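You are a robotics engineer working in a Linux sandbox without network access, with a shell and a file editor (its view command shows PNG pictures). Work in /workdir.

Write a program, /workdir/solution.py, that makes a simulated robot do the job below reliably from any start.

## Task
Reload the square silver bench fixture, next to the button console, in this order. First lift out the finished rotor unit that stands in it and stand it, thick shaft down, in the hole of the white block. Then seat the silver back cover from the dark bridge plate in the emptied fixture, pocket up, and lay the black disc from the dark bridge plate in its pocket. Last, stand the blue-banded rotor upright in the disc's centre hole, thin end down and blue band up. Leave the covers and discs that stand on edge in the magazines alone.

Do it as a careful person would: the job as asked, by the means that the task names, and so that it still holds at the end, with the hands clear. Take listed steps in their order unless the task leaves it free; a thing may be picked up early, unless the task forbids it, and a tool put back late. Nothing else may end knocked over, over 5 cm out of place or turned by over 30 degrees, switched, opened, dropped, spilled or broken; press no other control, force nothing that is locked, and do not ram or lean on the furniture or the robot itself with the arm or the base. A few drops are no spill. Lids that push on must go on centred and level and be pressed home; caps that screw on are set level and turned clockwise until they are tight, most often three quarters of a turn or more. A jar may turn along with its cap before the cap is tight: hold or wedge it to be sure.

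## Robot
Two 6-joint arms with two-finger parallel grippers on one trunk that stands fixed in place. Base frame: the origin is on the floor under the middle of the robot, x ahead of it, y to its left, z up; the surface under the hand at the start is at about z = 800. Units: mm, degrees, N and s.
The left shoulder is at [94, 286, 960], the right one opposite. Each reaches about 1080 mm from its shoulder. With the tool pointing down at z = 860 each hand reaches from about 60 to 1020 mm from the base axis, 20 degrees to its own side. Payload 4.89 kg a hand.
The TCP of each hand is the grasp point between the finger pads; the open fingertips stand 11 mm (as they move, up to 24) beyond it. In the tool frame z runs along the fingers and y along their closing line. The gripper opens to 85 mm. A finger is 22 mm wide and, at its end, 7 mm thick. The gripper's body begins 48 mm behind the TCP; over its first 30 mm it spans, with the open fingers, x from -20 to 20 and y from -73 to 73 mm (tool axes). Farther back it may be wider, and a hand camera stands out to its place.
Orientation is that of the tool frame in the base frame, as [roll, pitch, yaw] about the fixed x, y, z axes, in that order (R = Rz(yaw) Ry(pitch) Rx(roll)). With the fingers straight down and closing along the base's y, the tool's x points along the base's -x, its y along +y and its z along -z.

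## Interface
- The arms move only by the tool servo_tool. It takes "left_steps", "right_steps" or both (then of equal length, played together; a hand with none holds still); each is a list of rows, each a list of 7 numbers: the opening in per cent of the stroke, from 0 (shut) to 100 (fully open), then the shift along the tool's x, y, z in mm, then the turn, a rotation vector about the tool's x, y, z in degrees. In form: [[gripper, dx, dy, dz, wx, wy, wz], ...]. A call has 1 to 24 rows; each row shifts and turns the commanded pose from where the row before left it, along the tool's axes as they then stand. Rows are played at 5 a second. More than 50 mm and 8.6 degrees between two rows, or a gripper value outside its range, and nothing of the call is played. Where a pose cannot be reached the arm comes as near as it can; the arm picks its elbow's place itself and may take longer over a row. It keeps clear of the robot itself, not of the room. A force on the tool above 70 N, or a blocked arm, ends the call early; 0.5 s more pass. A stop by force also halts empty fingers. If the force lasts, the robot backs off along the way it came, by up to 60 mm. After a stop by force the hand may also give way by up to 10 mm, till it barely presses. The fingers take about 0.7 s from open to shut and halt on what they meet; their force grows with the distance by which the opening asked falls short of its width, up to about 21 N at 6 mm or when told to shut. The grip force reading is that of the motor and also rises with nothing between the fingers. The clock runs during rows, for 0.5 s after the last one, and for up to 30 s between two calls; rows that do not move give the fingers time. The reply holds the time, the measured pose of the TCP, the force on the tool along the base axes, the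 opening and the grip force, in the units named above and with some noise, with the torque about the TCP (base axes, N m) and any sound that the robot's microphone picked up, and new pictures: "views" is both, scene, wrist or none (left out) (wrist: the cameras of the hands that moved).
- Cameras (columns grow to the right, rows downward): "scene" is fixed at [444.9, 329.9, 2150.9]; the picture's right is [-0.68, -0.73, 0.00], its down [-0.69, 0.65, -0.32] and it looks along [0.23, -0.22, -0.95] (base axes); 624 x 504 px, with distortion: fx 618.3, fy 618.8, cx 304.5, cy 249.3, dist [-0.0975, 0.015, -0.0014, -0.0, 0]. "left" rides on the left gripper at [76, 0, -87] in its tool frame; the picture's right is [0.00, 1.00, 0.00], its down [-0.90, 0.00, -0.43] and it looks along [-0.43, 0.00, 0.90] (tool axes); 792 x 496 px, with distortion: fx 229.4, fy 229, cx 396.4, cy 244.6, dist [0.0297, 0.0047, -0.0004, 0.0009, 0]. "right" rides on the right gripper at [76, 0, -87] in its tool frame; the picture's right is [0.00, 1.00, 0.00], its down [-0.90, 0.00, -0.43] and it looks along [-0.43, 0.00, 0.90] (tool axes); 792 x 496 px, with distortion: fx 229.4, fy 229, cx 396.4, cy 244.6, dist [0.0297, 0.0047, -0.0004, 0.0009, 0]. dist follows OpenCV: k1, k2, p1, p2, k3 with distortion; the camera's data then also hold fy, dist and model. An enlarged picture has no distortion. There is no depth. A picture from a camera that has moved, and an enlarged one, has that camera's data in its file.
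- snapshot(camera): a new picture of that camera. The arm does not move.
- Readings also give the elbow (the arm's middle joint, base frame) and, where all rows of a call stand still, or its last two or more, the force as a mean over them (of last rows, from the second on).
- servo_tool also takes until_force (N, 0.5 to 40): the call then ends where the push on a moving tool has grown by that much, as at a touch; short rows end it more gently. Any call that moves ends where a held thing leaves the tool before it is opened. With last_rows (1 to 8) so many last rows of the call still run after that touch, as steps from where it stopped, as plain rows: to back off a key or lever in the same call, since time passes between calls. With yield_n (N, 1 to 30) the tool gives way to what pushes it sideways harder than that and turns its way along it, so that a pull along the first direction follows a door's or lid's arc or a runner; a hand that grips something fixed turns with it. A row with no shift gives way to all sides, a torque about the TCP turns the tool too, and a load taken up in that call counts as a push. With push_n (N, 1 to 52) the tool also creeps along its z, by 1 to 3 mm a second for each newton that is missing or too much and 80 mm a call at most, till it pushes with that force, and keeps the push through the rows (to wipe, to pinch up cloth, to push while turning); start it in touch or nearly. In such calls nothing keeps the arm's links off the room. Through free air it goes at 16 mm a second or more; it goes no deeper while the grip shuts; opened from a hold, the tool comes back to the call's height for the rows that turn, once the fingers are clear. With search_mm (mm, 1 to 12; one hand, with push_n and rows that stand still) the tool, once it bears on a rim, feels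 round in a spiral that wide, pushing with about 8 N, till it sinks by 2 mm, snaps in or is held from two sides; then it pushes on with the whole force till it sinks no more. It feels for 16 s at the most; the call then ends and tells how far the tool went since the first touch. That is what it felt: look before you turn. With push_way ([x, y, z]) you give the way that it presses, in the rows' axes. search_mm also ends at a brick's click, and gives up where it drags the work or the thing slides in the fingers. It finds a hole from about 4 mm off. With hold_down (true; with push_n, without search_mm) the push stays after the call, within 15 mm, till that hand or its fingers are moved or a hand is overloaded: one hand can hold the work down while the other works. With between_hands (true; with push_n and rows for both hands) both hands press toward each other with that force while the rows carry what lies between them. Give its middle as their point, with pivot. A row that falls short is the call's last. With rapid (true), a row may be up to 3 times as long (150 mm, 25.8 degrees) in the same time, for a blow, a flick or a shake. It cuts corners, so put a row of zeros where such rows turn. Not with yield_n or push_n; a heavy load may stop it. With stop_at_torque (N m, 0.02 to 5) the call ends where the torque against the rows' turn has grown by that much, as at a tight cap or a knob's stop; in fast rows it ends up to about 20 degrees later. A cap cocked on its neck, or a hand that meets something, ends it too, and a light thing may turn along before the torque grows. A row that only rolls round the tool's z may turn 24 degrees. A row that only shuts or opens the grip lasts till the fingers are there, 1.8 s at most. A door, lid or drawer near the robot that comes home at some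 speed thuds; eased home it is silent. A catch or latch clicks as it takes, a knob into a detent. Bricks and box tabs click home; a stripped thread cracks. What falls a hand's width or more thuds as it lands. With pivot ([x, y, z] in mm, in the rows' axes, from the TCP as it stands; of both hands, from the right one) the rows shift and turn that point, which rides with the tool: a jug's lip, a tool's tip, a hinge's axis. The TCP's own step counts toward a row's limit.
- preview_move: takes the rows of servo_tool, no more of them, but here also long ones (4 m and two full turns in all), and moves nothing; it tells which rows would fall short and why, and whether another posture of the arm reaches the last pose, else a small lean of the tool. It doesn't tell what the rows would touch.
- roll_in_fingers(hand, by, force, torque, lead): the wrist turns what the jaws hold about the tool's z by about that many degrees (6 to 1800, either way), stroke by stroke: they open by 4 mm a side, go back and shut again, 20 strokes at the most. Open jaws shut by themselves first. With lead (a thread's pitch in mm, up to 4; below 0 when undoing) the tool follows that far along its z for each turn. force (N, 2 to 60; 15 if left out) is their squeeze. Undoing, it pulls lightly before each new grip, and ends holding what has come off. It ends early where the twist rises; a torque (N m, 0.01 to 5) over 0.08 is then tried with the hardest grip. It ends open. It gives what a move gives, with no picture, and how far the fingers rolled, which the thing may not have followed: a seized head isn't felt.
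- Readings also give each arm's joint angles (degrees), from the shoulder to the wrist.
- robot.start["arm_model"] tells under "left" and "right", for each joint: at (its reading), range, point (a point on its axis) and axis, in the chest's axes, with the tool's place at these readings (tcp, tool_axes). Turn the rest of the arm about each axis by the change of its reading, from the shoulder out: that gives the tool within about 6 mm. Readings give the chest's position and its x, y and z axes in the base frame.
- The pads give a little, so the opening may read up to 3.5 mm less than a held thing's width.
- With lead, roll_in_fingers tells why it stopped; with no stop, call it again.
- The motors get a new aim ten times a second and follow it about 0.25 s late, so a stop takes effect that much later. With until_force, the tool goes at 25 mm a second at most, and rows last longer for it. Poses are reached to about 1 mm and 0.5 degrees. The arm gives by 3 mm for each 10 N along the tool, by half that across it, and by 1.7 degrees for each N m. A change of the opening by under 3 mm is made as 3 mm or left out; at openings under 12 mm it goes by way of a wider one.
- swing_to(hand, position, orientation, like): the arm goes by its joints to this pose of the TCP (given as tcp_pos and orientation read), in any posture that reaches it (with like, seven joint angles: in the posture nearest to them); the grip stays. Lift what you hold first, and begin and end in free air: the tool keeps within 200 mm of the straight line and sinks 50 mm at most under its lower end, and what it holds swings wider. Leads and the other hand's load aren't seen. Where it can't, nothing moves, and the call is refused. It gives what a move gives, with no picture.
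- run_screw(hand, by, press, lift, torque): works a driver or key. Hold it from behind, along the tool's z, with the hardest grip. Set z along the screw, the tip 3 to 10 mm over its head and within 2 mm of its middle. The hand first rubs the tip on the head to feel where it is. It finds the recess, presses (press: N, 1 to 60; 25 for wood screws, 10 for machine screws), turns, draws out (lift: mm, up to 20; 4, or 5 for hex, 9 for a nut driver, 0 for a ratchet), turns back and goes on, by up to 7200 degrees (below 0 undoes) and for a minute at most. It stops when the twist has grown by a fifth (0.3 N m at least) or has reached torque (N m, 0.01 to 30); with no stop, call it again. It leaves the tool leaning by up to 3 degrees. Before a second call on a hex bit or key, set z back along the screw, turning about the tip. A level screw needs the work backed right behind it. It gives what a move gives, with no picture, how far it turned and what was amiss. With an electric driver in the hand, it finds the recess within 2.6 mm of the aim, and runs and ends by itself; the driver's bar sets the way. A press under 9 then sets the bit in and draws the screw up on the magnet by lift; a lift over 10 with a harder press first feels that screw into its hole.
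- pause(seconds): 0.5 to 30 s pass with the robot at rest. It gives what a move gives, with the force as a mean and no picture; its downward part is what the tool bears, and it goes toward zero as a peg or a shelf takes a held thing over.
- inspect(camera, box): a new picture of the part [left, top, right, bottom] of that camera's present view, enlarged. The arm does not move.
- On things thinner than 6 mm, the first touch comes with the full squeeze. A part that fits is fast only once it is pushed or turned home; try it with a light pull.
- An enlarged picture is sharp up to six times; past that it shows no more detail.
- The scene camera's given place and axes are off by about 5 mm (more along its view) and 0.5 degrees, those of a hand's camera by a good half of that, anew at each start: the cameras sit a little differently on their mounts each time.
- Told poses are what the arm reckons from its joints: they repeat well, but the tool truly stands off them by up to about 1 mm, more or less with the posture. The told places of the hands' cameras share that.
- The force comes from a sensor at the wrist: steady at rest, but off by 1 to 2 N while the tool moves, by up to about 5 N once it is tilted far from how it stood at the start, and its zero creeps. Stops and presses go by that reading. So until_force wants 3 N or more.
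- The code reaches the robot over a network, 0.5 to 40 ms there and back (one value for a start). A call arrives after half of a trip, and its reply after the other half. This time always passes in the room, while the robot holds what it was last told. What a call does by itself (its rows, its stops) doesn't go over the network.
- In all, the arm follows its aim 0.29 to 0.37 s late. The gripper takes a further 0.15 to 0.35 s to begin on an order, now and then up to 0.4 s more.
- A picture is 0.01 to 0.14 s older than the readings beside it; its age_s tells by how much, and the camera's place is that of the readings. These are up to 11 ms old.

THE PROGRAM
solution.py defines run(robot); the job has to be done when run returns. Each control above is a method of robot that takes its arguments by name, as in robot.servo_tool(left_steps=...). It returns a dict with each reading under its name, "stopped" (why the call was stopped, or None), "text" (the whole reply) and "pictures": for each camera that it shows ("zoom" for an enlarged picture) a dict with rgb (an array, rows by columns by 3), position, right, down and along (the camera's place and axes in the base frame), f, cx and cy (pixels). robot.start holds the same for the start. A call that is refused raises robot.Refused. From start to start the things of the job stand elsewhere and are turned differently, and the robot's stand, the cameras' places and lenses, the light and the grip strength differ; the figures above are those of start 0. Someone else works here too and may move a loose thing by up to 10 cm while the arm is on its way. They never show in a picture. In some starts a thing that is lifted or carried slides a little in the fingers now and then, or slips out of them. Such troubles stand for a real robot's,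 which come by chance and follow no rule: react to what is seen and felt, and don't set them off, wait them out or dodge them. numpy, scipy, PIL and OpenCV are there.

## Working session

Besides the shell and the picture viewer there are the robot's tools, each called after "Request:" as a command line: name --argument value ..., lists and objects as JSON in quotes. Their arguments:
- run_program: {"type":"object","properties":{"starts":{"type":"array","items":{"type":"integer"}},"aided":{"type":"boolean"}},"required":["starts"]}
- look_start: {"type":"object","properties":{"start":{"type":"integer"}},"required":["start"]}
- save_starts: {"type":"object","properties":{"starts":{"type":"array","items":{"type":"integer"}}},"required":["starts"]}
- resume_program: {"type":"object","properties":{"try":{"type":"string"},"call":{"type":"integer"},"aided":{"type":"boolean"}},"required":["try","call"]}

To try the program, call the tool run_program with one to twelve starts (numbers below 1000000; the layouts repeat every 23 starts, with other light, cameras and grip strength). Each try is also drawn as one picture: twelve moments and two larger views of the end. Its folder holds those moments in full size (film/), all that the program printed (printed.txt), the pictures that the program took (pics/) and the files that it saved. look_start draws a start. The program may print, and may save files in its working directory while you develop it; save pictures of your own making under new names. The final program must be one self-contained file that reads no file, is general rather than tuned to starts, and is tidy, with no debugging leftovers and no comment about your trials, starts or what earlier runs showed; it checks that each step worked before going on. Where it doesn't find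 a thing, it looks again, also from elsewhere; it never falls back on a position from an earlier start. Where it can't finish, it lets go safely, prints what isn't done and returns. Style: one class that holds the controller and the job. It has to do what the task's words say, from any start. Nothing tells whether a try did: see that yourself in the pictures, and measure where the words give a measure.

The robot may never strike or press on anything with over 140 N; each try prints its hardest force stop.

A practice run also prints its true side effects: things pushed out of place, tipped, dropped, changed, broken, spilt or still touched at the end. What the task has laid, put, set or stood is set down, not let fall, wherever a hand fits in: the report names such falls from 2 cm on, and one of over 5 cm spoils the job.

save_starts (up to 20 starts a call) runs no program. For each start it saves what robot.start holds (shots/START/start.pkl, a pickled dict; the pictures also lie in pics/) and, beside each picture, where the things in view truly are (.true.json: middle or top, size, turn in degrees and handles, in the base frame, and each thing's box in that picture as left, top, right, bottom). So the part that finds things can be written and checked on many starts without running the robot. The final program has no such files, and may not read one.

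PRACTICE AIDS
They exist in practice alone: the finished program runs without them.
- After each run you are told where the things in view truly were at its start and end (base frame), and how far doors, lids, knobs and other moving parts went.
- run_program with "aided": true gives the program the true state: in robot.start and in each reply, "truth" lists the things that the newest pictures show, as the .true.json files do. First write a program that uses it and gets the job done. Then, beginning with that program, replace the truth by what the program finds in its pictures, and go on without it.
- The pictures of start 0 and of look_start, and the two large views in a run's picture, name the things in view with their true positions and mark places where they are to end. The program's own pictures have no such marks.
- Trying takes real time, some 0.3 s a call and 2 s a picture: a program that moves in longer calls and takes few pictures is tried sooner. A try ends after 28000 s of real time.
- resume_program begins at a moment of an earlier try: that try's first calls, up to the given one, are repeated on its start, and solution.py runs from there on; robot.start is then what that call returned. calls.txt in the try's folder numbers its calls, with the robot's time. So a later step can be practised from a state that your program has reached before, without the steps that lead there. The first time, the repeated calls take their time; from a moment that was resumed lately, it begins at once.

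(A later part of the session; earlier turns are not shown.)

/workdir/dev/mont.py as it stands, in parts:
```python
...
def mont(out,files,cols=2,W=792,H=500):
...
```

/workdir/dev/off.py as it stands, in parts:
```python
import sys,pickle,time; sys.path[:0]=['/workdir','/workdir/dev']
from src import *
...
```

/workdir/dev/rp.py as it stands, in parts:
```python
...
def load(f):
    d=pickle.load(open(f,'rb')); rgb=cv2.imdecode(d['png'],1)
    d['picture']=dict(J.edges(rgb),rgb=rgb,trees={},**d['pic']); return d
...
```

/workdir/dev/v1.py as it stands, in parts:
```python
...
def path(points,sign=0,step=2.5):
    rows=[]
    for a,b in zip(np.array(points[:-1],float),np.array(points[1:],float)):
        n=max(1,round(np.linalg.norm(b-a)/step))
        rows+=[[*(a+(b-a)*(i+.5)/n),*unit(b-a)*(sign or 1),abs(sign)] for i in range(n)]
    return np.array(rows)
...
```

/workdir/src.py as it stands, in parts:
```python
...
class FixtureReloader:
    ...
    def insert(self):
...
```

Request:
run_program --starts '[59,60,61,62,63,64,65,66,67,68]'

```text
start 59: the program ran to its end; ended at 447 s after 348 calls; force stops 0; side effects: none; picture: runs/034_start59/film.png
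truly, at the start (base frame, mm): pressed rotor unit middle [550.0, 25.0, 884.0], turned -90.0 degrees; unit stand well top [977.0, -282.0, 812.0], turned -113.0 degrees; back cover middle [1050.0, 128.0, 818.0], turned -82.0 degrees; bench fixture nest top [550.0, 25.0, 820.0], turned -90.0 degrees; inertia disc middle [1050.0, 261.0, 810.0], turned 161.0 degrees; back cover pocket top [1050.0, 128.0, 819.0], turned -94.0 degrees; blue banded rotor middle [950.0, -170.0, 826.0], turned -90.0 degrees; inertia disc bore top [1050.0, 261.0, 791.0], turned 149.0 degrees; back cover of the pressed unit middle [550.0, 25.0, 947.0], turned to 0.0 degrees (shut 0.0, open 360.0); press button middle [522.0, -200.0, 839.0], slid to -0.0 (shut 0.0, open 4.0); back button middle [522.0, -150.0, 839.0], slid to -0.0 (shut 0.0, open 4.0); counter reset button middle [522.0, -250.0, 839.0], slid to -0.0 (shut 0.0, open 4.0); index button middle [522.0, -100.0, 839.0], slid to -0.0 (shut 0.0, open 4.0); press power switch middle [526.0, -300.0, 844.0], turned to 90.0 degrees (shut 0.0, open 90.0); red emergency stop middle [565.0, -355.0, 858.0], slid to 0.0 (shut 0.0, open 8.0)
truly, at the end (base frame, mm): pressed rotor unit middle [977.0, -283.0, 892.0], turned -110.0 degrees; unit stand well top [977.0, -282.0, 812.0], turned -113.0 degrees; back cover middle [550.0, 25.0, 832.0], turned -90.0 degrees; bench fixture nest top [550.0, 25.0, 820.0], turned -90.0 degrees; inertia disc middle [550.0, 26.0, 837.0], turned 165.0 degrees; back cover pocket top [550.0, 25.0, 833.0], turned -102.0 degrees; blue banded rotor middle [550.0, 26.0, 898.0], turned 34.0 degrees; inertia disc bore top [550.0, 26.0, 818.0], turned 153.0 degrees; red emergency stop middle [565.0, -355.0, 858.0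], slid to 0.0 (shut 0.0, open 8.0); green rack middle [545.0, -540.0, 811.0], turned -90.0 degrees; press power switch middle [526.0, -300.0, 844.0], turned to 90.0 degrees (shut 0.0, open 90.0); counter reset button middle [522.0, -250.0, 839.0], slid to -0.0 (shut 0.0, open 4.0); press button middle [522.0, -200.0, 839.0], slid to -0.0 (shut 0.0, open 4.0); back button middle [522.0, -150.0, 839.0], slid to -0.0 (shut 0.0, open 4.0); rotor middle [553.0, 810.0, 884.0], turned -16.0 degrees; red reject tray middle [560.0, -760.0, 815.0], turned -90.0 degrees
truly, parts that move: back cover of the pressed unit turns from 0 (shut) to 360 (open) degrees: 0 at the start, -1.5 to 0.1 on the way, -1.5 at the end; press button slides from 0 (shut) to 4 (open) mm: -0 at the start, -0 to -0 on the way, -0 at the end; back button slides from 0 (shut) to 4 (open) mm: -0 at the start, -0 to -0 on the way, -0 at the end; counter reset button slides from 0 (shut) to 4 (open) mm: -0 at the start, -0 to -0 on the way, -0 at the end; index button slides from 0 (shut) to 4 (open) mm: -0 at the start, -0 to -0 on the way, -0 at the end; press power switch turns from 0 (shut) to 90 (open) degrees: 90 at the start, 90 to 90 on the way, 90 at the end; red emergency stop slides from 0 (shut) to 8 (open) mm: 0 at the start, 0 to 0 on the way, 0 at the end; turntable turns from 0 (shut) to 360 (open) degrees: -0 at the start, -0 to -0 on the way, -0 at the end
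disc: it slipped out of the fingers; trying again
rotor: it slipped out of the fingers; trying again
Done: the unit stands in the block; cover, disc and rotor are in the fixture.

start 60: the program ran to its end; ended at 761 s after 520 calls; force stops 0; side effects: none; picture: runs/034_start60/film.png
truly, at the start (base frame, mm): pressed rotor unit middle [550.0, 125.0, 884.0], turned -90.0 degrees; unit stand well top [920.0, -303.0, 812.0], turned 51.0 degrees; back cover middle [1031.0, 122.0, 818.0], turned 114.0 degrees; bench fixture nest top [550.0, 125.0, 820.0], turned -90.0 degrees; inertia disc middle [931.0, 324.0, 810.0], turned 157.0 degrees; back cover pocket top [1031.0, 122.0, 819.0], turned 102.0 degrees; blue banded rotor middle [950.0, -70.0, 826.0], turned -90.0 degrees; inertia disc bore top [931.0, 324.0, 791.0], turned 145.0 degrees; back cover of the pressed unit middle [550.0, 125.0, 947.0], turned to 0.0 degrees (shut 0.0, open 360.0); press button middle [522.0, -100.0, 839.0], slid to -0.0 (shut 0.0, open 4.0); counter reset button middle [522.0, -150.0, 839.0], slid to -0.0 (shut 0.0, open 4.0); back button middle [522.0, -50.0, 839.0], slid to -0.0 (shut 0.0, open 4.0); press power switch middle [526.0, -200.0, 844.0], turned to 90.0 degrees (shut 0.0, open 90.0); red emergency stop middle [565.0, -255.0, 858.0], slid to 0.0 (shut 0.0, open 8.0); index button middle [522.0, 0.0, 839.0], slid to -0.0 (shut 0.0, open 4.0); green rack middle [545.0, -440.0, 811.0], turned -90.0 degrees
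truly, at the end (base frame, mm): pressed rotor unit middle [921.0, -303.0, 892.0], turned -152.0 degrees; back cover middle [550.0, 125.0, 832.0], turned 90.0 degrees; bench fixture nest top [550.0, 125.0, 820.0], turned -90.0 degrees; inertia disc middle [550.0, 125.0, 837.0], turned 156.0 degrees; back cover pocket top [550.0, 125.0, 833.0], turned 78.0 degrees; blue banded rotor middle [550.0, 125.0, 898.0], turned -9.0 degrees; inertia disc bore top [550.0, 125.0, 818.0], turned 144.0 degrees; green rack middle [545.0, -440.0, 811.0], turned -90.0 degrees; red emergency stop middle [565.0, -255.0, 858.0], slid to 0.0 (shut 0.0, open 8.0); red reject tray middle [560.0, -660.0, 815.0], turned -90.0 degrees; press power switch middle [526.0, -200.0, 844.0], turned to 90.0 degrees (shut 0.0, open 90.0); grey rag middle [340.0, -711.0, 801.0], its own corners [[238.0, -636.0, 801.0], [239.0, -640.0, 803.0], [440.0, -640.0, 802.0], [439.0, -639.0, 801.0]], 52% lying open; counter reset button middle [522.0, -150.0, 839.0], slid to -0.0 (shut 0.0, open 4.0)
truly, parts that move: back cover of the pressed unit turns from 0 (shut) to 360 (open) degrees: 0 at the start, -0.1 to 268 on the way, 254.2 at the end; press button slides from 0 (shut) to 4 (open) mm: -0 at the start, -0 to -0 on the way, -0 at the end; counter reset button slides from 0 (shut) to 4 (open) mm: -0 at the start, -0 to -0 on the way, -0 at the end; back button slides from 0 (shut) to 4 (open) mm: -0 at the start, -0 to -0 on the way, -0 at the end; press power switch turns from 0 (shut) to 90 (open) degrees: 90 at the start, 90 to 90 on the way, 90 at the end; red emergency stop slides from 0 (shut) to 8 (open) mm: 0 at the start, 0 to 0 on the way, 0 at the end; index button slides from 0 (shut) to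 4 (open) mm: -0 at the start, -0 to -0 on the way, -0 at the end
unit: it slipped out of the fingers; trying again
unit: it slipped out of the fingers; trying again
unit: it slipped out of the fingers; trying again
cover: it slipped out of the fingers; trying again
Done: the unit stands in the block; cover, disc and rotor are in the fixture.

start 61: the program ran to its end; ended at 346 s after 272 calls; force stops 0; side effects: none; picture: runs/034_start61/film.png
truly, at the start (base frame, mm): pressed rotor unit middle [550.0, 125.0, 884.0], turned -90.0 degrees; unit stand well top [865.0, -201.0, 812.0], turned -44.0 degrees; back cover middle [866.0, 260.0, 818.0], turned 122.0 degrees; bench fixture nest top [550.0, 125.0, 820.0], turned -90.0 degrees; inertia disc middle [885.0, 43.0, 810.0], turned 85.0 degrees; back cover pocket top [866.0, 260.0, 819.0], turned 110.0 degrees; blue banded rotor middle [950.0, -70.0, 826.0], turned -90.0 degrees; inertia disc bore top [885.0, 43.0, 791.0], turned 73.0 degrees; red emergency stop middle [565.0, -255.0, 858.0], slid to 0.0 (shut 0.0, open 8.0); press power switch middle [526.0, -200.0, 844.0], turned to 90.0 degrees (shut 0.0, open 90.0); counter reset button middle [522.0, -150.0, 839.0], slid to -0.0 (shut 0.0, open 4.0); press button middle [522.0, -100.0, 839.0], slid to -0.0 (shut 0.0, open 4.0); back cover of the pressed unit middle [550.0, 125.0, 947.0], turned to 0.0 degrees (shut 0.0, open 360.0); back button middle [522.0, -50.0, 839.0], slid to -0.0 (shut 0.0, open 4.0); index button middle [522.0, 0.0, 839.0], slid to -0.0 (shut 0.0, open 4.0); white unit stand middle [865.0, -201.0, 840.0], turned -44.0 degrees
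truly, at the end (base frame, mm): pressed rotor unit middle [864.0, -201.0, 892.0], turned -69.0 degrees; unit stand well top [865.0, -201.0, 812.0], turned -44.0 degrees; back cover middle [551.0, 125.0, 832.0], turned 90.0 degrees; bench fixture nest top [550.0, 125.0, 820.0], turned -90.0 degrees; inertia disc middle [552.0, 124.0, 837.0], turned 86.0 degrees; back cover pocket top [551.0, 125.0, 833.0], turned 78.0 degrees; blue banded rotor middle [552.0, 125.0, 898.0], turned -47.0 degrees; inertia disc bore top [552.0, 124.0, 818.0], turned 74.0 degrees; green rack middle [545.0, -440.0, 811.0], turned -90.0 degrees; red emergency stop middle [565.0, -255.0, 858.0], slid to 0.0 (shut 0.0, open 8.0); red reject tray middle [560.0, -660.0, 815.0], turned -90.0 degrees; press power switch middle [526.0, -200.0, 844.0], turned to 90.0 degrees (shut 0.0, open 90.0); grey rag middle [340.0, -711.0, 801.0], its own corners [[238.0, -636.0, 801.0], [239.0, -640.0, 803.0], [440.0, -640.0, 802.0], [439.0, -639.0, 801.0]], 52% lying open; counter reset button middle [522.0, -150.0, 839.0], slid to -0.0 (shut 0.0, open 4.0)
truly, parts that move: red emergency stop slides from 0 (shut) to 8 (open) mm: 0 at the start, 0 to 0 on the way, 0 at the end; press power switch turns from 0 (shut) to 90 (open) degrees: 90 at the start, 90 to 90 on the way, 90 at the end; counter reset button slides from 0 (shut) to 4 (open) mm: -0 at the start, -0 to -0 on the way, -0 at the end; press button slides from 0 (shut) to 4 (open) mm: -0 at the start, -0 to -0 on the way, -0 at the end; back cover of the pressed unit turns from 0 (shut) to 360 (open) degrees: 0 at the start, -1.8 to 0 on the way, -1.8 at the end; back button slides from 0 (shut) to 4 (open) mm: -0 at the start, -0 to -0 on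 the way, -0 at the end; index button slides from 0 (shut) to 4 (open) mm: -0 at the start, -0 to -0 on the way, -0 at the end
rotor: it slipped out of the fingers; trying again
Done: the unit stands in the block; cover, disc and rotor are in the fixture.

start 62: the program ran to its end; ended at 337 s after 252 calls; force stops 0; side effects: none; picture: runs/034_start62/film.png
truly, at the start (base frame, mm): pressed rotor unit middle [550.0, 125.0, 884.0], turned -90.0 degrees; unit stand well top [987.0, -277.0, 812.0], turned 76.0 degrees; back cover middle [1057.0, 225.0, 818.0], turned 4.0 degrees; bench fixture nest top [550.0, 125.0, 820.0], turned -90.0 degrees; inertia disc middle [853.0, 32.0, 810.0], turned 84.0 degrees; back cover pocket top [1057.0, 225.0, 819.0], turned -8.0 degrees; blue banded rotor middle [950.0, -70.0, 826.0], turned -90.0 degrees; inertia disc bore top [853.0, 32.0, 791.0], turned 72.0 degrees; red emergency stop middle [565.0, -255.0, 858.0], slid to 0.0 (shut 0.0, open 8.0); press power switch middle [526.0, -200.0, 844.0], turned to 90.0 degrees (shut 0.0, open 90.0); counter reset button middle [522.0, -150.0, 839.0], slid to -0.0 (shut 0.0, open 4.0); press button middle [522.0, -100.0, 839.0], slid to -0.0 (shut 0.0, open 4.0); back cover of the pressed unit middle [550.0, 125.0, 947.0], turned to 0.0 degrees (shut 0.0, open 360.0); back button middle [522.0, -50.0, 839.0], slid to -0.0 (shut 0.0, open 4.0); index button middle [522.0, 0.0, 839.0], slid to -0.0 (shut 0.0, open 4.0); green rack middle [545.0, -440.0, 811.0], turned -90.0 degrees
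truly, at the end (base frame, mm): pressed rotor unit middle [988.0, -277.0, 892.0], turned -95.0 degrees; back cover middle [550.0, 124.0, 832.0], turned 0.0 degrees; bench fixture nest top [550.0, 125.0, 820.0], turned -90.0 degrees; inertia disc middle [550.0, 124.0, 837.0], turned 84.0 degrees; back cover pocket top [550.0, 124.0, 833.0], turned -12.0 degrees; blue banded rotor middle [550.0, 124.0, 898.0], turned -9.0 degrees; inertia disc bore top [550.0, 124.0, 818.0], turned 72.0 degrees; green rack middle [545.0, -440.0, 811.0], turned -90.0 degrees; red emergency stop middle [565.0, -255.0, 858.0], slid to 0.0 (shut 0.0, open 8.0); red reject tray middle [560.0, -660.0, 815.0], turned -90.0 degrees; press power switch middle [526.0, -200.0, 844.0], turned to 90.0 degrees (shut 0.0, open 90.0); grey rag middle [340.0, -711.0, 801.0], its own corners [[238.0, -636.0, 801.0], [239.0, -640.0, 803.0], [440.0, -640.0, 802.0], [439.0, -639.0, 801.0]], 52% lying open; counter reset button middle [522.0, -150.0, 839.0], slid to -0.0 (shut 0.0, open 4.0)
truly, parts that move: red emergency stop slides from 0 (shut) to 8 (open) mm: 0 at the start, 0 to 0 on the way, 0 at the end; press power switch turns from 0 (shut) to 90 (open) degrees: 90 at the start, 90 to 90 on the way, 90 at the end; counter reset button slides from 0 (shut) to 4 (open) mm: -0 at the start, -0 to -0 on the way, -0 at the end; press button slides from 0 (shut) to 4 (open) mm: -0 at the start, -0 to -0 on the way, -0 at the end; back cover of the pressed unit turns from 0 (shut) to 360 (open) degrees: 0 at the start, 0 to 0.4 on the way, 0.4 at the end; back button slides from 0 (shut) to 4 (open) mm: -0 at the start, -0 to -0 on the way, -0 at the end; index button slides from 0 (shut) to 4 (open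) mm: -0 at the start, -0 to -0 on the way, -0 at the end
Done: the unit stands in the block; cover, disc and rotor are in the fixture.

start 63: the program ran to its end; ended at 332 s after 257 calls; force stops 0; side effects: none; picture: runs/034_start63/film.png
truly, at the start (base frame, mm): pressed rotor unit middle [600.0, 125.0, 884.0], turned -90.0 degrees; unit stand well top [1061.0, -309.0, 812.0], turned -62.0 degrees; back cover middle [898.0, 55.0, 818.0], turned -6.0 degrees; bench fixture nest top [600.0, 125.0, 820.0], turned -90.0 degrees; inertia disc middle [905.0, 319.0, 810.0], turned 97.0 degrees; back cover pocket top [898.0, 55.0, 819.0], turned -18.0 degrees; blue banded rotor middle [1000.0, -70.0, 826.0], turned -90.0 degrees; inertia disc bore top [905.0, 319.0, 791.0], turned 85.0 degrees; press power switch middle [576.0, -200.0, 844.0], turned to 90.0 degrees (shut 0.0, open 90.0); counter reset button middle [572.0, -150.0, 839.0], slid to -0.0 (shut 0.0, open 4.0); back cover of the pressed unit middle [600.0, 125.0, 947.0], turned to 0.0 degrees (shut 0.0, open 360.0); press button middle [572.0, -100.0, 839.0], slid to -0.0 (shut 0.0, open 4.0); red emergency stop middle [615.0, -255.0, 858.0], slid to 0.0 (shut 0.0, open 8.0); back button middle [572.0, -50.0, 839.0], slid to -0.0 (shut 0.0, open 4.0); index button middle [572.0, 0.0, 839.0], slid to -0.0 (shut 0.0, open 4.0); green rack middle [595.0, -440.0, 811.0], turned -90.0 degrees
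truly, at the end (base frame, mm): pressed rotor unit middle [1061.0, -309.0, 892.0], turned -97.0 degrees; unit stand well top [1061.0, -309.0, 812.0], turned -62.0 degrees; back cover middle [600.0, 125.0, 832.0], turned 0.0 degrees; bench fixture nest top [600.0, 125.0, 820.0], turned -90.0 degrees; inertia disc middle [600.0, 126.0, 837.0], turned 96.0 degrees; back cover pocket top [600.0, 125.0, 833.0], turned -12.0 degrees; blue banded rotor middle [601.0, 125.0, 898.0], turned 21.0 degrees; inertia disc bore top [600.0, 126.0, 818.0], turned 84.0 degrees; green rack middle [595.0, -440.0, 811.0], turned -90.0 degrees; red emergency stop middle [615.0, -255.0, 858.0], slid to 0.0 (shut 0.0, open 8.0); grey rag middle [390.0, -711.0, 801.0], its own corners [[288.0, -636.0, 801.0], [289.0, -640.0, 803.0], [490.0, -640.0, 802.0], [489.0, -639.0, 801.0]], 52% lying open; red reject tray middle [610.0, -660.0, 815.0], turned -90.0 degrees; press power switch middle [576.0, -200.0, 844.0], turned to 90.0 degrees (shut 0.0, open 90.0); counter reset button middle [572.0, -150.0, 839.0], slid to -0.0 (shut 0.0, open 4.0)
truly, parts that move: press power switch turns from 0 (shut) to 90 (open) degrees: 90 at the start, 90 to 90 on the way, 90 at the end; counter reset button slides from 0 (shut) to 4 (open) mm: -0 at the start, -0 to -0 on the way, -0 at the end; back cover of the pressed unit turns from 0 (shut) to 360 (open) degrees: 0 at the start, 0 to 0.2 on the way, 0.2 at the end; press button slides from 0 (shut) to 4 (open) mm: -0 at the start, -0 to -0 on the way, -0 at the end; red emergency stop slides from 0 (shut) to 8 (open) mm: 0 at the start, 0 to 0 on the way, 0 at the end; back button slides from 0 (shut) to 4 (open) mm: -0 at the start, -0 to -0 on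 the way, -0 at the end; index button slides from 0 (shut) to 4 (open) mm: -0 at the start, -0 to -0 on the way, -0 at the end
Done: the unit stands in the block; cover, disc and rotor are in the fixture.

start 64: the program ran to its end; ended at 632 s after 565 calls; force stops 0; side effects: none; picture: runs/034_start64/film.png
truly, at the start (base frame, mm): pressed rotor unit middle [550.0, 125.0, 884.0], turned -90.0 degrees; unit stand well top [1037.0, -292.0, 812.0], turned -134.0 degrees; back cover middle [1040.0, 254.0, 818.0], turned -45.0 degrees; bench fixture nest top [550.0, 125.0, 820.0], turned -90.0 degrees; inertia disc middle [912.0, 323.0, 810.0], turned -27.0 degrees; back cover pocket top [1040.0, 254.0, 819.0], turned -57.0 degrees; blue banded rotor middle [950.0, -70.0, 826.0], turned -90.0 degrees; inertia disc bore top [912.0, 323.0, 791.0], turned -39.0 degrees; red emergency stop middle [565.0, -255.0, 858.0], slid to 0.0 (shut 0.0, open 8.0); press power switch middle [526.0, -200.0, 844.0], turned to 90.0 degrees (shut 0.0, open 90.0); counter reset button middle [522.0, -150.0, 839.0], slid to -0.0 (shut 0.0, open 4.0); press button middle [522.0, -100.0, 839.0], slid to -0.0 (shut 0.0, open 4.0); back button middle [522.0, -50.0, 839.0], slid to -0.0 (shut 0.0, open 4.0); back cover of the pressed unit middle [550.0, 125.0, 947.0], turned to 0.0 degrees (shut 0.0, open 360.0); index button middle [522.0, 0.0, 839.0], slid to -0.0 (shut 0.0, open 4.0); green rack middle [545.0, -440.0, 811.0], turned -90.0 degrees
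truly, at the end (base frame, mm): pressed rotor unit middle [1037.0, -291.0, 892.0], turned -99.0 degrees; unit stand well top [1037.0, -292.0, 812.0], turned -134.0 degrees; back cover middle [550.0, 125.0, 832.0], turned -90.0 degrees; bench fixture nest top [550.0, 125.0, 820.0], turned -90.0 degrees; inertia disc middle [551.0, 124.0, 837.0], turned -32.0 degrees; back cover pocket top [550.0, 125.0, 833.0], turned -102.0 degrees; blue banded rotor middle [551.0, 124.0, 898.0], turned -10.0 degrees; inertia disc bore top [551.0, 124.0, 818.0], turned -44.0 degrees; green rack middle [545.0, -440.0, 811.0], turned -90.0 degrees; red emergency stop middle [565.0, -255.0, 858.0], slid to 0.0 (shut 0.0, open 8.0); red reject tray middle [560.0, -660.0, 815.0], turned -90.0 degrees; press power switch middle [526.0, -200.0, 844.0], turned to 90.0 degrees (shut 0.0, open 90.0); grey rag middle [340.0, -711.0, 801.0], its own corners [[238.0, -636.0, 801.0], [239.0, -640.0, 803.0], [440.0, -640.0, 802.0], [439.0, -639.0, 801.0]], 52% lying open; counter reset button middle [522.0, -150.0, 839.0], slid to -0.0 (shut 0.0, open 4.0)
truly, parts that move: red emergency stop slides from 0 (shut) to 8 (open) mm: 0 at the start, 0 to 0 on the way, 0 at the end; press power switch turns from 0 (shut) to 90 (open) degrees: 90 at the start, 90 to 90 on the way, 90 at the end; counter reset button slides from 0 (shut) to 4 (open) mm: -0 at the start, -0 to -0 on the way, -0 at the end; press button slides from 0 (shut) to 4 (open) mm: -0 at the start, -0 to -0 on the way, -0 at the end; back button slides from 0 (shut) to 4 (open) mm: -0 at the start, -0 to -0 on the way, -0 at the end; back cover of the pressed unit turns from 0 (shut) to 360 (open) degrees: 0 at the start, -1.3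 to 2.8 on the way, 2.8 at the end; index button slides from 0 (shut) to 4 (open) mm: -0 at the start, -0 to -0 on the way, -0 at the end
cover: it slipped out of the fingers; trying again
cover: it slipped out of the fingers; trying again
disc: it slipped out of the fingers; trying again
disc: it slipped out of the fingers; trying again
disc: it slipped out of the fingers; trying again
disc: it slipped out of the fingers; trying again
rotor: the arm falls short; trying again
Done: the unit stands in the block; cover, disc and rotor are in the fixture.

start 65: the program ran to its end; ended at 415 s after 323 calls; force stops 0; side effects: none; picture: runs/034_start65/film.png
truly, at the start (base frame, mm): pressed rotor unit middle [550.0, 125.0, 884.0], turned -90.0 degrees; back cover middle [1046.0, 187.0, 818.0], turned -120.0 degrees; bench fixture nest top [550.0, 125.0, 820.0], turned -90.0 degrees; inertia disc middle [945.0, 166.0, 810.0], turned 5.0 degrees; back cover pocket top [1046.0, 187.0, 819.0], turned -132.0 degrees; blue banded rotor middle [950.0, -70.0, 826.0], turned -90.0 degrees; inertia disc bore top [945.0, 166.0, 791.0], turned -7.0 degrees; back cover of the pressed unit middle [550.0, 125.0, 947.0], turned to 0.0 degrees (shut 0.0, open 360.0); red emergency stop middle [565.0, -255.0, 858.0], slid to 0.0 (shut 0.0, open 8.0); counter reset button middle [522.0, -150.0, 839.0], slid to -0.0 (shut 0.0, open 4.0); press power switch middle [526.0, -200.0, 844.0], turned to 90.0 degrees (shut 0.0, open 90.0); press button middle [522.0, -100.0, 839.0], slid to -0.0 (shut 0.0, open 4.0); back button middle [522.0, -50.0, 839.0], slid to -0.0 (shut 0.0, open 4.0); index button middle [522.0, 0.0, 839.0], slid to -0.0 (shut 0.0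, open 4.0); green rack middle [545.0, -440.0, 811.0], turned -90.0 degrees
truly, at the end (base frame, mm): pressed rotor unit middle [1044.0, -202.0, 892.0], turned -96.0 degrees; back cover middle [551.0, 125.0, 832.0], turned -180.0 degrees; bench fixture nest top [550.0, 125.0, 820.0], turned -90.0 degrees; inertia disc middle [550.0, 126.0, 837.0], turned 4.0 degrees; back cover pocket top [551.0, 125.0, 833.0], turned 168.0 degrees; blue banded rotor middle [550.0, 125.0, 898.0], turned -9.0 degrees; inertia disc bore top [550.0, 126.0, 818.0], turned -8.0 degrees; green rack middle [545.0, -440.0, 811.0], turned -90.0 degrees; red emergency stop middle [565.0, -255.0, 858.0], slid to 0.0 (shut 0.0, open 8.0); red reject tray middle [560.0, -660.0, 815.0], turned -90.0 degrees; press power switch middle [526.0, -200.0, 844.0], turned to 90.0 degrees (shut 0.0, open 90.0); grey rag middle [340.0, -711.0, 801.0], its own corners [[238.0, -636.0, 801.0], [239.0, -640.0, 803.0], [440.0, -640.0, 802.0], [439.0, -639.0, 801.0]], 52% lying open; counter reset button middle [522.0, -150.0, 839.0], slid to -0.0 (shut 0.0, open 4.0)
truly, parts that move: back cover of the pressed unit turns from 0 (shut) to 360 (open) degrees: 0 at the start, 0 to 0.2 on the way, 0.2 at the end; red emergency stop slides from 0 (shut) to 8 (open) mm: 0 at the start, 0 to 0 on the way, 0 at the end; counter reset button slides from 0 (shut) to 4 (open) mm: -0 at the start, -0 to -0 on the way, -0 at the end; press power switch turns from 0 (shut) to 90 (open) degrees: 90 at the start, 90 to 90 on the way, 90 at the end; press button slides from 0 (shut) to 4 (open) mm: -0 at the start, -0 to -0 on the way, -0 at the end; back button slides from 0 (shut) to 4 (open) mm: -0 at the start,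 -0 to -0 on the way, -0 at the end; index button slides from 0 (shut) to 4 (open) mm: -0 at the start, -0 to -0 on the way, -0 at the end; turntable turns from 0 (shut) to 360 (open) degrees: -0 at the start, -0 to -0 on the way, -0 at the end
cover: it slipped out of the fingers; trying again
cover: it has been moved; trying again
Done: the unit stands in the block; cover, disc and rotor are in the fixture.

start 66: the program ran to its end; ended at 345 s after 266 calls; force stops 0; side effects: none; picture: runs/034_start66/film.png
truly, at the start (base frame, mm): pressed rotor unit middle [550.0, 125.0, 884.0], turned -90.0 degrees; unit stand well top [1040.0, -295.0, 812.0], turned -12.0 degrees; back cover middle [953.0, 194.0, 818.0], turned 47.0 degrees; bench fixture nest top [550.0, 125.0, 820.0], turned -90.0 degrees; inertia disc middle [926.0, 312.0, 810.0], turned -18.0 degrees; back cover pocket top [953.0, 194.0, 819.0], turned 35.0 degrees; blue banded rotor middle [950.0, -70.0, 826.0], turned -90.0 degrees; inertia disc bore top [926.0, 312.0, 791.0], turned -30.0 degrees; back cover of the pressed unit middle [550.0, 125.0, 947.0], turned to 0.0 degrees (shut 0.0, open 360.0); press button middle [522.0, -100.0, 839.0], slid to -0.0 (shut 0.0, open 4.0); counter reset button middle [522.0, -150.0, 839.0], slid to -0.0 (shut 0.0, open 4.0); press power switch middle [526.0, -200.0, 844.0], turned to 90.0 degrees (shut 0.0, open 90.0); back button middle [522.0, -50.0, 839.0], slid to -0.0 (shut 0.0, open 4.0); red emergency stop middle [565.0, -255.0, 858.0], slid to 0.0 (shut 0.0, open 8.0); index button middle [522.0, 0.0, 839.0], slid to -0.0 (shut 0.0, open 4.0); green rack middle [545.0, -440.0, 811.0], turned -90.0 degrees
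truly, at the end (base frame, mm): pressed rotor unit middle [1039.0, -296.0, 892.0], turned -89.0 degrees; back cover middle [551.0, 125.0, 832.0], turned 90.0 degrees; bench fixture nest top [550.0, 125.0, 820.0], turned -90.0 degrees; inertia disc middle [551.0, 125.0, 837.0], turned -17.0 degrees; back cover pocket top [551.0, 125.0, 833.0], turned 78.0 degrees; blue banded rotor middle [551.0, 124.0, 898.0], turned -9.0 degrees; inertia disc bore top [551.0, 125.0, 818.0], turned -29.0 degrees; green rack middle [545.0, -440.0, 811.0], turned -90.0 degrees; red emergency stop middle [565.0, -255.0, 858.0], slid to 0.0 (shut 0.0, open 8.0); red reject tray middle [560.0, -660.0, 815.0], turned -90.0 degrees; press power switch middle [526.0, -200.0, 844.0], turned to 90.0 degrees (shut 0.0, open 90.0); grey rag middle [340.0, -711.0, 801.0], its own corners [[238.0, -636.0, 801.0], [239.0, -640.0, 803.0], [440.0, -640.0, 802.0], [439.0, -639.0, 801.0]], 52% lying open; counter reset button middle [522.0, -150.0, 839.0], slid to -0.0 (shut 0.0, open 4.0)
truly, parts that move: back cover of the pressed unit turns from 0 (shut) to 360 (open) degrees: 0 at the start, -0.4 to 0.1 on the way, -0.4 at the end; press button slides from 0 (shut) to 4 (open) mm: -0 at the start, -0 to -0 on the way, -0 at the end; counter reset button slides from 0 (shut) to 4 (open) mm: -0 at the start, -0 to -0 on the way, -0 at the end; press power switch turns from 0 (shut) to 90 (open) degrees: 90 at the start, 90 to 90 on the way, 90 at the end; back button slides from 0 (shut) to 4 (open) mm: -0 at the start, -0 to -0 on the way, -0 at the end; red emergency stop slides from 0 (shut) to 8 (open) mm: 0 at the start, 0 to 0 on the way, 0 at the end; index button slides from 0 (shut) to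 4 (open) mm: -0 at the start, -0 to -0 on the way, -0 at the end
Done: the unit stands in the block; cover, disc and rotor are in the fixture.

start 67: the program ran to its end; ended at 302 s after 246 calls; force stops 0; side effects: none; picture: runs/034_start67/film.png
truly, at the start (base frame, mm): pressed rotor unit middle [550.0, 225.0, 884.0], turned -90.0 degrees; unit stand well top [944.0, -139.0, 812.0], turned -69.0 degrees; back cover middle [979.0, 119.0, 818.0], turned -169.0 degrees; bench fixture nest top [550.0, 225.0, 820.0], turned -90.0 degrees; inertia disc middle [955.0, 399.0, 810.0], turned 91.0 degrees; back cover pocket top [979.0, 119.0, 819.0], turned 179.0 degrees; blue banded rotor middle [950.0, 30.0, 826.0], turned -90.0 degrees; inertia disc bore top [955.0, 399.0, 791.0], turned 79.0 degrees; back cover of the pressed unit middle [550.0, 225.0, 947.0], turned to 0.0 degrees (shut 0.0, open 360.0); red emergency stop middle [565.0, -155.0, 858.0], slid to 0.0 (shut 0.0, open 8.0); press power switch middle [526.0, -100.0, 844.0], turned to 90.0 degrees (shut 0.0, open 90.0); counter reset button middle [522.0, -50.0, 839.0], slid to -0.0 (shut 0.0, open 4.0); press button middle [522.0, 0.0, 839.0], slid to -0.0 (shut 0.0, open 4.0); back button middle [522.0, 50.0, 839.0], slid to -0.0 (shut 0.0, open 4.0); index button middle [522.0, 100.0, 839.0], slid to -0.0 (shut 0.0, open 4.0); green rack middle [545.0, -340.0, 811.0], turned -90.0 degrees
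truly, at the end (base frame, mm): pressed rotor unit middle [944.0, -139.0, 892.0], turned -90.0 degrees; unit stand well top [944.0, -139.0, 812.0], turned -69.0 degrees; back cover middle [551.0, 225.0, 832.0], turned -180.0 degrees; bench fixture nest top [550.0, 225.0, 820.0], turned -90.0 degrees; inertia disc middle [551.0, 225.0, 837.0], turned 90.0 degrees; back cover pocket top [551.0, 225.0, 833.0], turned 168.0 degrees; blue banded rotor middle [551.0, 225.0, 898.0], turned 6.0 degrees; inertia disc bore top [551.0, 225.0, 818.0], turned 78.0 degrees; red reject tray middle [560.0, -560.0, 815.0], turned -90.0 degrees; green rack middle [545.0, -340.0, 811.0], turned -90.0 degrees; grey rag middle [340.0, -611.0, 801.0], its own corners [[238.0, -536.0, 801.0], [239.0, -540.0, 803.0], [440.0, -540.0, 802.0], [439.0, -539.0, 801.0]], 52% lying open; arbor press ram middle [610.0, -800.0, 1123.0], slid to 0.0 (shut 0.0, open 39.0); red emergency stop middle [565.0, -155.0, 858.0], slid to 0.0 (shut 0.0, open 8.0); bench scale middle [360.0, -800.0, 809.0], turned -90.0 degrees
truly, parts that move: back cover of the pressed unit turns from 0 (shut) to 360 (open) degrees: 0 at the start, 0 to 0.3 on the way, 0.3 at the end; red emergency stop slides from 0 (shut) to 8 (open) mm: 0 at the start, 0 to 0 on the way, 0 at the end; press power switch turns from 0 (shut) to 90 (open) degrees: 90 at the start, 90 to 90 on the way, 90 at the end; counter reset button slides from 0 (shut) to 4 (open) mm: -0 at the start, -0 to -0 on the way, -0 at the end; press button slides from 0 (shut) to 4 (open) mm: -0 at the start, -0 to -0 on the way, -0 at the end; back button slides from 0 (shut) to 4 (open) mm: -0 at the start, -0 to -0 on the way, -0 at the end; index button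 slides from 0 (shut) to 4 (open) mm: -0 at the start, -0 to -0 on the way, -0 at the end; arbor press ram slides from 0 (shut) to 39 (open) mm: 0 at the start, 0 to 0 on the way, 0 at the end
Done: the unit stands in the block; cover, disc and rotor are in the fixture.

start 68: the program ran to its end; ended at 320 s after 255 calls; force stops 0; side effects: none; picture: runs/034_start68/film.png
truly, at the start (base frame, mm): pressed rotor unit middle [550.0, 225.0, 884.0], turned -90.0 degrees; unit stand well top [870.0, -219.0, 812.0], turned 154.0 degrees; back cover middle [1041.0, 387.0, 818.0], turned 145.0 degrees; bench fixture nest top [550.0, 225.0, 820.0], turned -90.0 degrees; inertia disc middle [914.0, 389.0, 810.0], turned -139.0 degrees; back cover pocket top [1041.0, 387.0, 819.0], turned 133.0 degrees; blue banded rotor middle [950.0, 30.0, 826.0], turned -90.0 degrees; inertia disc bore top [914.0, 389.0, 791.0], turned -151.0 degrees; press power switch middle [526.0, -100.0, 844.0], turned to 90.0 degrees (shut 0.0, open 90.0); counter reset button middle [522.0, -50.0, 839.0], slid to -0.0 (shut 0.0, open 4.0); red emergency stop middle [565.0, -155.0, 858.0], slid to 0.0 (shut 0.0, open 8.0); press button middle [522.0, 0.0, 839.0], slid to -0.0 (shut 0.0, open 4.0); back button middle [522.0, 50.0, 839.0], slid to -0.0 (shut 0.0, open 4.0); index button middle [522.0, 100.0, 839.0], slid to -0.0 (shut 0.0, open 4.0); back cover of the pressed unit middle [550.0, 225.0, 947.0], turned to 0.0 degrees (shut 0.0, open 360.0); green rack middle [545.0, -340.0, 811.0], turned -90.0 degrees
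truly, at the end (base frame, mm): pressed rotor unit middle [870.0, -220.0, 892.0], turned -65.0 degrees; unit stand well top [870.0, -219.0, 812.0], turned 154.0 degrees; back cover middle [551.0, 226.0, 832.0], turned 91.0 degrees; bench fixture nest top [550.0, 225.0, 820.0], turned -90.0 degrees; inertia disc middle [551.0, 226.0, 837.0], turned -137.0 degrees; back cover pocket top [551.0, 226.0, 833.0], turned 79.0 degrees; blue banded rotor middle [552.0, 226.0, 898.0], turned 7.0 degrees; inertia disc bore top [551.0, 226.0, 818.0], turned -149.0 degrees; red reject tray middle [560.0, -560.0, 815.0], turned -90.0 degrees; green rack middle [545.0, -340.0, 811.0], turned -90.0 degrees; grey rag middle [340.0, -611.0, 801.0], its own corners [[238.0, -536.0, 801.0], [239.0, -540.0, 803.0], [440.0, -540.0, 802.0], [439.0, -539.0, 801.0]], 52% lying open; arbor press ram middle [610.0, -800.0, 1123.0], slid to 0.0 (shut 0.0, open 39.0); red emergency stop middle [565.0, -155.0, 858.0], slid to 0.0 (shut 0.0, open 8.0); bench scale middle [360.0, -800.0, 809.0], turned -90.0 degrees
truly, parts that move: press power switch turns from 0 (shut) to 90 (open) degrees: 90 at the start, 90 to 90 on the way, 90 at the end; counter reset button slides from 0 (shut) to 4 (open) mm: -0 at the start, -0 to -0 on the way, -0 at the end; red emergency stop slides from 0 (shut) to 8 (open) mm: 0 at the start, 0 to 0 on the way, 0 at the end; press button slides from 0 (shut) to 4 (open) mm: -0 at the start, -0 to -0 on the way, -0 at the end; back button slides from 0 (shut) to 4 (open) mm: -0 at the start, -0 to -0 on the way, -0 at the end; index button slides from 0 (shut) to 4 (open) mm: -0 at the start, -0 to -0 on the way, -0 at the end; back cover of the pressed unit turns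 from 0 (shut) to 360 (open) degrees: 0 at the start, -1.2 to 0.1 on the way, -1.1 at the end; arbor press ram slides from 0 (shut) to 39 (open) mm: 0 at the start, 0 to 0 on the way, 0 at the end
Done: the unit stands in the block; cover, disc and rotor are in the fixture.
```

```bash
cd /workdir; ls runs/034_start59 runs/034_start59/pics | tail -22 | tr '\n' ' '; tail -32 runs/034_start59/calls.txt | tr '\n' ';'; cat dev/mont.py
```

```text
345_zoom.json 345_zoom.png 353_zoom.json 353_zoom.png 361_zoom.json 361_zoom.png 364_zoom.json 364_zoom.png 365_zoom.json 365_zoom.png 370_zoom.json 370_zoom.png 378_zoom.json 378_zoom.png 379_zoom.json 379_zoom.png 383_zoom.json 383_zoom.png 384_zoom.json 384_zoom.png 385_zoom.json 385_zoom.png 317 407.1 s servo_tool;318 411.3 s servo_tool;319 412.3 s servo_tool;320 413.2 s servo_tool;321 414.0 s servo_tool;322 414.0 s inspect;323 415.5 s servo_tool;324 417.4 s servo_tool;325 417.4 s inspect;326 418.0 s inspect;327 419.2 s servo_tool;328 420.1 s servo_tool;329 422.3 s servo_tool;330 425.5 s servo_tool;331 425.5 s inspect;332 427.6 s servo_tool;333 428.7 s servo_tool;334 431.3 s servo_tool;335 433.2 s servo_tool;336 434.1 s servo_tool;337 434.9 s servo_tool;338 434.9 s inspect;339 435.3 s inspect;340 438.9 s servo_tool;341 439.7 s servo_tool;342 440.6 s servo_tool;343 440.6 s inspect;344 441.2 s inspect;345 441.6 s inspect;346 444.9 s servo_tool;347 445.8 s servo_tool;348 446.6 s servo_tool;import sys,cv2,numpy as np
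def mont(out,files,cols=2,W=792,H=500):
    ims=[]
    for f in files:
        im=cv2.imread(f) if isinstance(f,str) else f
        s=min(W/im.shape[1],H/im.shape[0]); im=cv2.resize(im,None,fx=s,fy=s,interpolation=cv2.INTER_AREA if s<1 else cv2.INTER_CUBIC)
        if im.ndim==2: im=cv2.cvtColor(im,cv2.COLOR_GRAY2BGR)
        c=np.zeros((H,W,3),np.uint8); c[:im.shape[0],:im.shape[1]]=im[:H,:W]; ims.append(c)
    while len(ims)%cols: ims.append(ims[0]*0)
    cv2.imwrite(out,np.vstack([np.hstack(ims[i:i+cols]) for i in range(0,len(ims),cols)]))
if __name__=='__main__':
    cols,W,H=map(int,sys.argv[1].split(','))
    mont('/workdir/pics/m.png',sys.argv[2:],cols,W,H)
```

```bash
cd /workdir && cat > dev/ends.py <<'E'
"""montage of the program's last close-ups of fixture and block: python3 dev/ends.py 034"""
import sys,glob,json,cv2,numpy as np
sys.path.insert(0,'/workdir/dev'); from mont import mont
A,B=[],[]
for d in sorted(glob.glob('/workdir/runs/%s_*'%sys.argv[1]),key=lambda d:int(d.split('start')[-1])):
    z=sorted(glob.glob(d+'/pics/*_zoom.json'),key=lambda f:int(f.split('/')[-1].split('_')[0])); groups=[]
    for f in z:
        j=json.load(open(f)); p=np.array(j['position'])
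        if groups and np.linalg.norm(groups[-1][0]-p)<2: continue
        groups.append((p,f))
    for L,g in ((A,groups[-3]),(B,groups[-1])):
        im=(255*(cv2.imread(g[1].replace('.json','.png'))/255.)**.75).astype(np.uint8); cv2.putText(im,d.split('start')[-1],(5,50),0,1.6,(0,255,255),3); L.append(im)
mont('/workdir/pics/m.png',A+B,5,300,300)
E
python3 dev/ends.py 034; grep -n "" runs/034_start64/calls.txt | tail -3
```

```text
563:563 630.7 s servo_tool
564:564 631.5 s servo_tool
565:565 632.4 s servo_tool
```

View /workdir/pics/m.png

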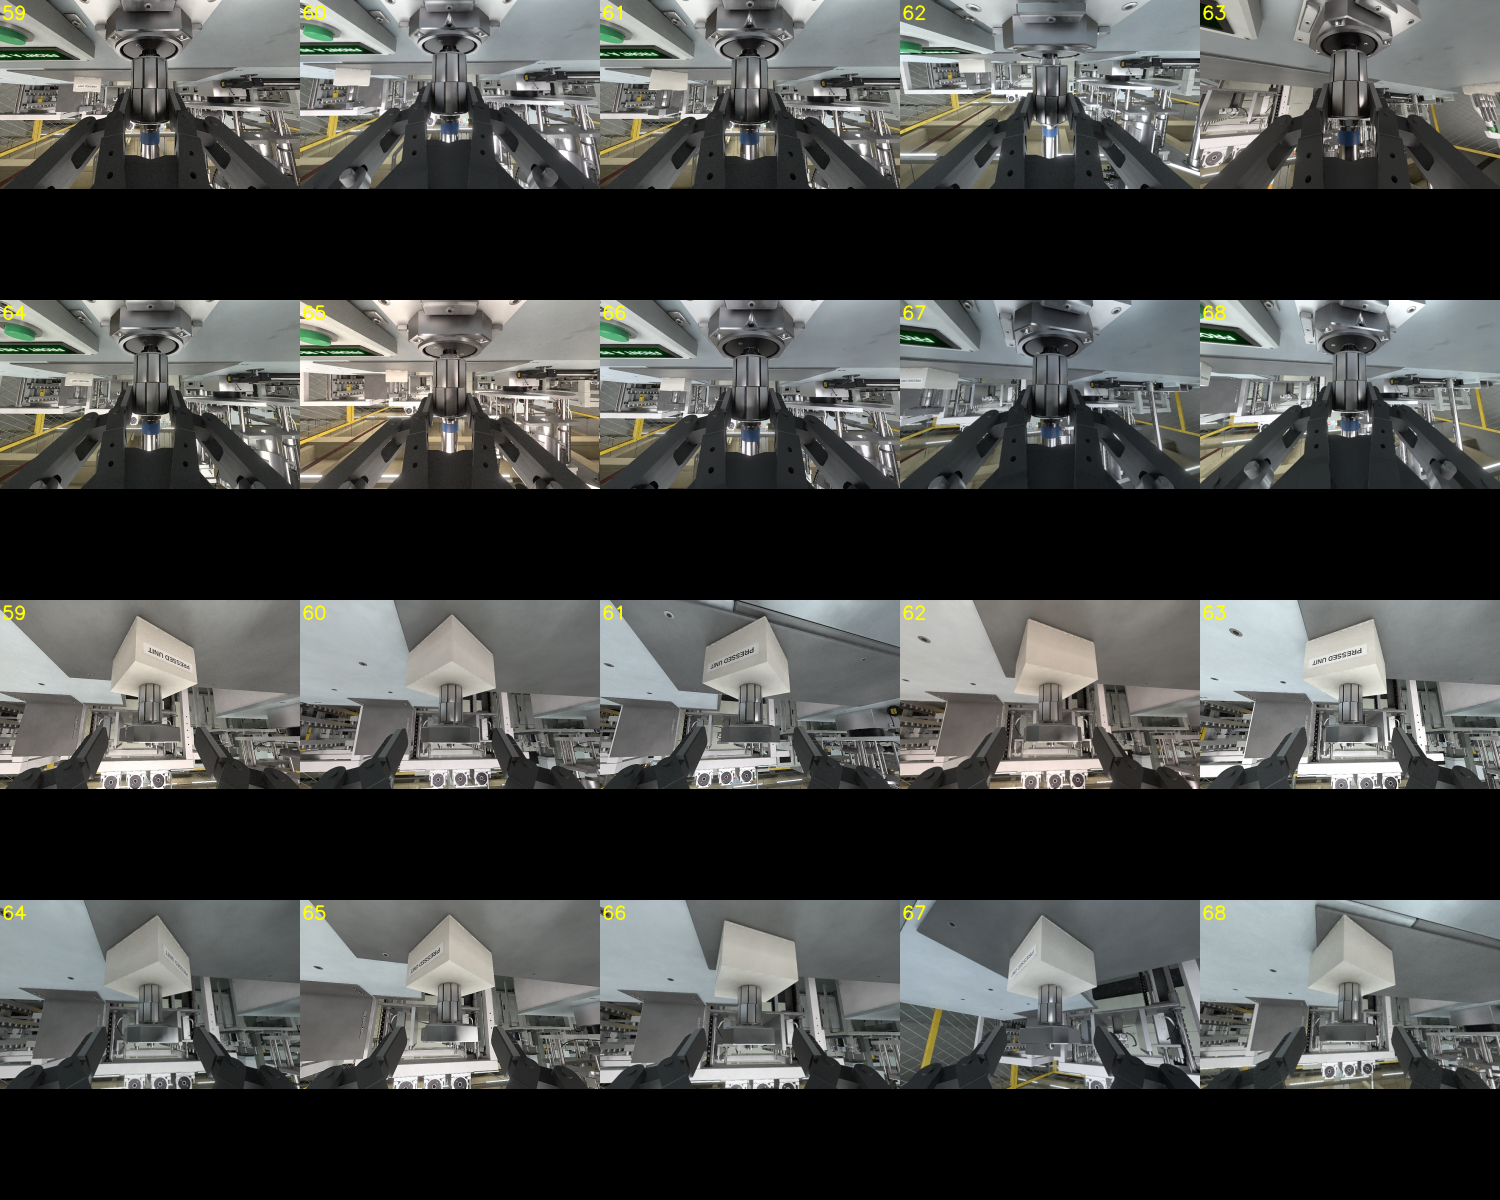

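```bash
cd /workdir && sed -i 's/groups\[-3\]/groups[-2]/; s/im=(255\*(cv2.imread(g\[1\].replace(.\.json.,.\.png.))\/255.)/im=(255*(cv2.rotate(cv2.imread(g[1].replace(".json",".png")),cv2.ROTATE_180)\/255.)/; s/A+B,5,300,300/A,5,320,210/' dev/ends.py && python3 dev/ends.py 034 && cp pics/m.png pics/e.png; ls runs/034_start64/film; awk '$2>500' runs/034_start64/calls.txt | tr '\n' ';' | sed 's/ s servo_tool/ m/g; s/ s inspect/ i/g'
```

```text
00_0s.png
01_43s.png
02_96s.png
03_148s.png
04_197s.png
05_286s.png
06_329s.png
07_370s.png
08_410s.png
09_483s.png
10_551s.png
11_632s.png
457 500.9 m;458 503.8 m;459 505.0 m;460 506.0 m;461 507.9 m;462 509.5 m;463 513.7 m;464 514.5 m;465 515.4 m;466 516.2 m;467 518.6 m;468 518.6 i;469 521.6 m;470 522.4 m;471 523.2 m;472 523.2 i;473 524.3 m;474 525.1 m;475 528.0 m;476 528.8 m;477 529.6 m;478 531.0 m;479 532.0 m;480 532.0 i;481 534.3 m;482 536.9 s pause;483 539.6 m;484 540.6 m;485 542.5 m;486 544.2 m;487 547.0 m;488 547.8 m;489 548.6 m;490 549.4 m;491 549.4 s snapshot;492 551.0 s pause;493 551.0 s snapshot;494 551.0 i;495 551.3 s snapshot;496 551.4 i;497 552.2 i;498 553.4 i;499 554.3 i;500 555.3 i;501 556.2 i;502 557.2 i;503 558.3 i;504 559.2 i;505 560.1 i;506 563.0 m;507 563.8 m;508 564.6 m;509 564.6 i;510 566.6 m;511 567.4 m;512 568.2 m;513 568.3 i;514 568.9 i;515 569.1 i;516 572.2 m;517 573.2 m;518 574.1 m;519 574.9 m;520 574.9 i;521 576.0 m;522 576.8 m;523 579.6 m;524 580.4 m;525 581.2 m;526 582.7 m;527 583.7 m;528 583.7 i;529 585.8 m;530 587.7 m;531 591.3 m;532 592.1 m;533 593.0 m;534 593.8 m;535 593.8 i;536 595.3 m;537 596.1 m;538 596.9 m;539 598.7 m;540 598.8 i;541 599.4 i;542 600.4 m;543 601.3 m;544 603.5 m;545 606.3 m;546 606.3 i;547 608.2 m;548 609.2 m;549 611.6 m;550 613.3 m;551 614.1 m;552 614.9 m;553 614.9 i;554 615.3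 i;555 618.2 m;556 619.0 m;557 619.9 m;558 623.9 m;559 625.6 m;560 626.4 m;561 626.4 i;562 627.0 i;563 630.7 m;564 631.5 m;565 632.4 m;
```

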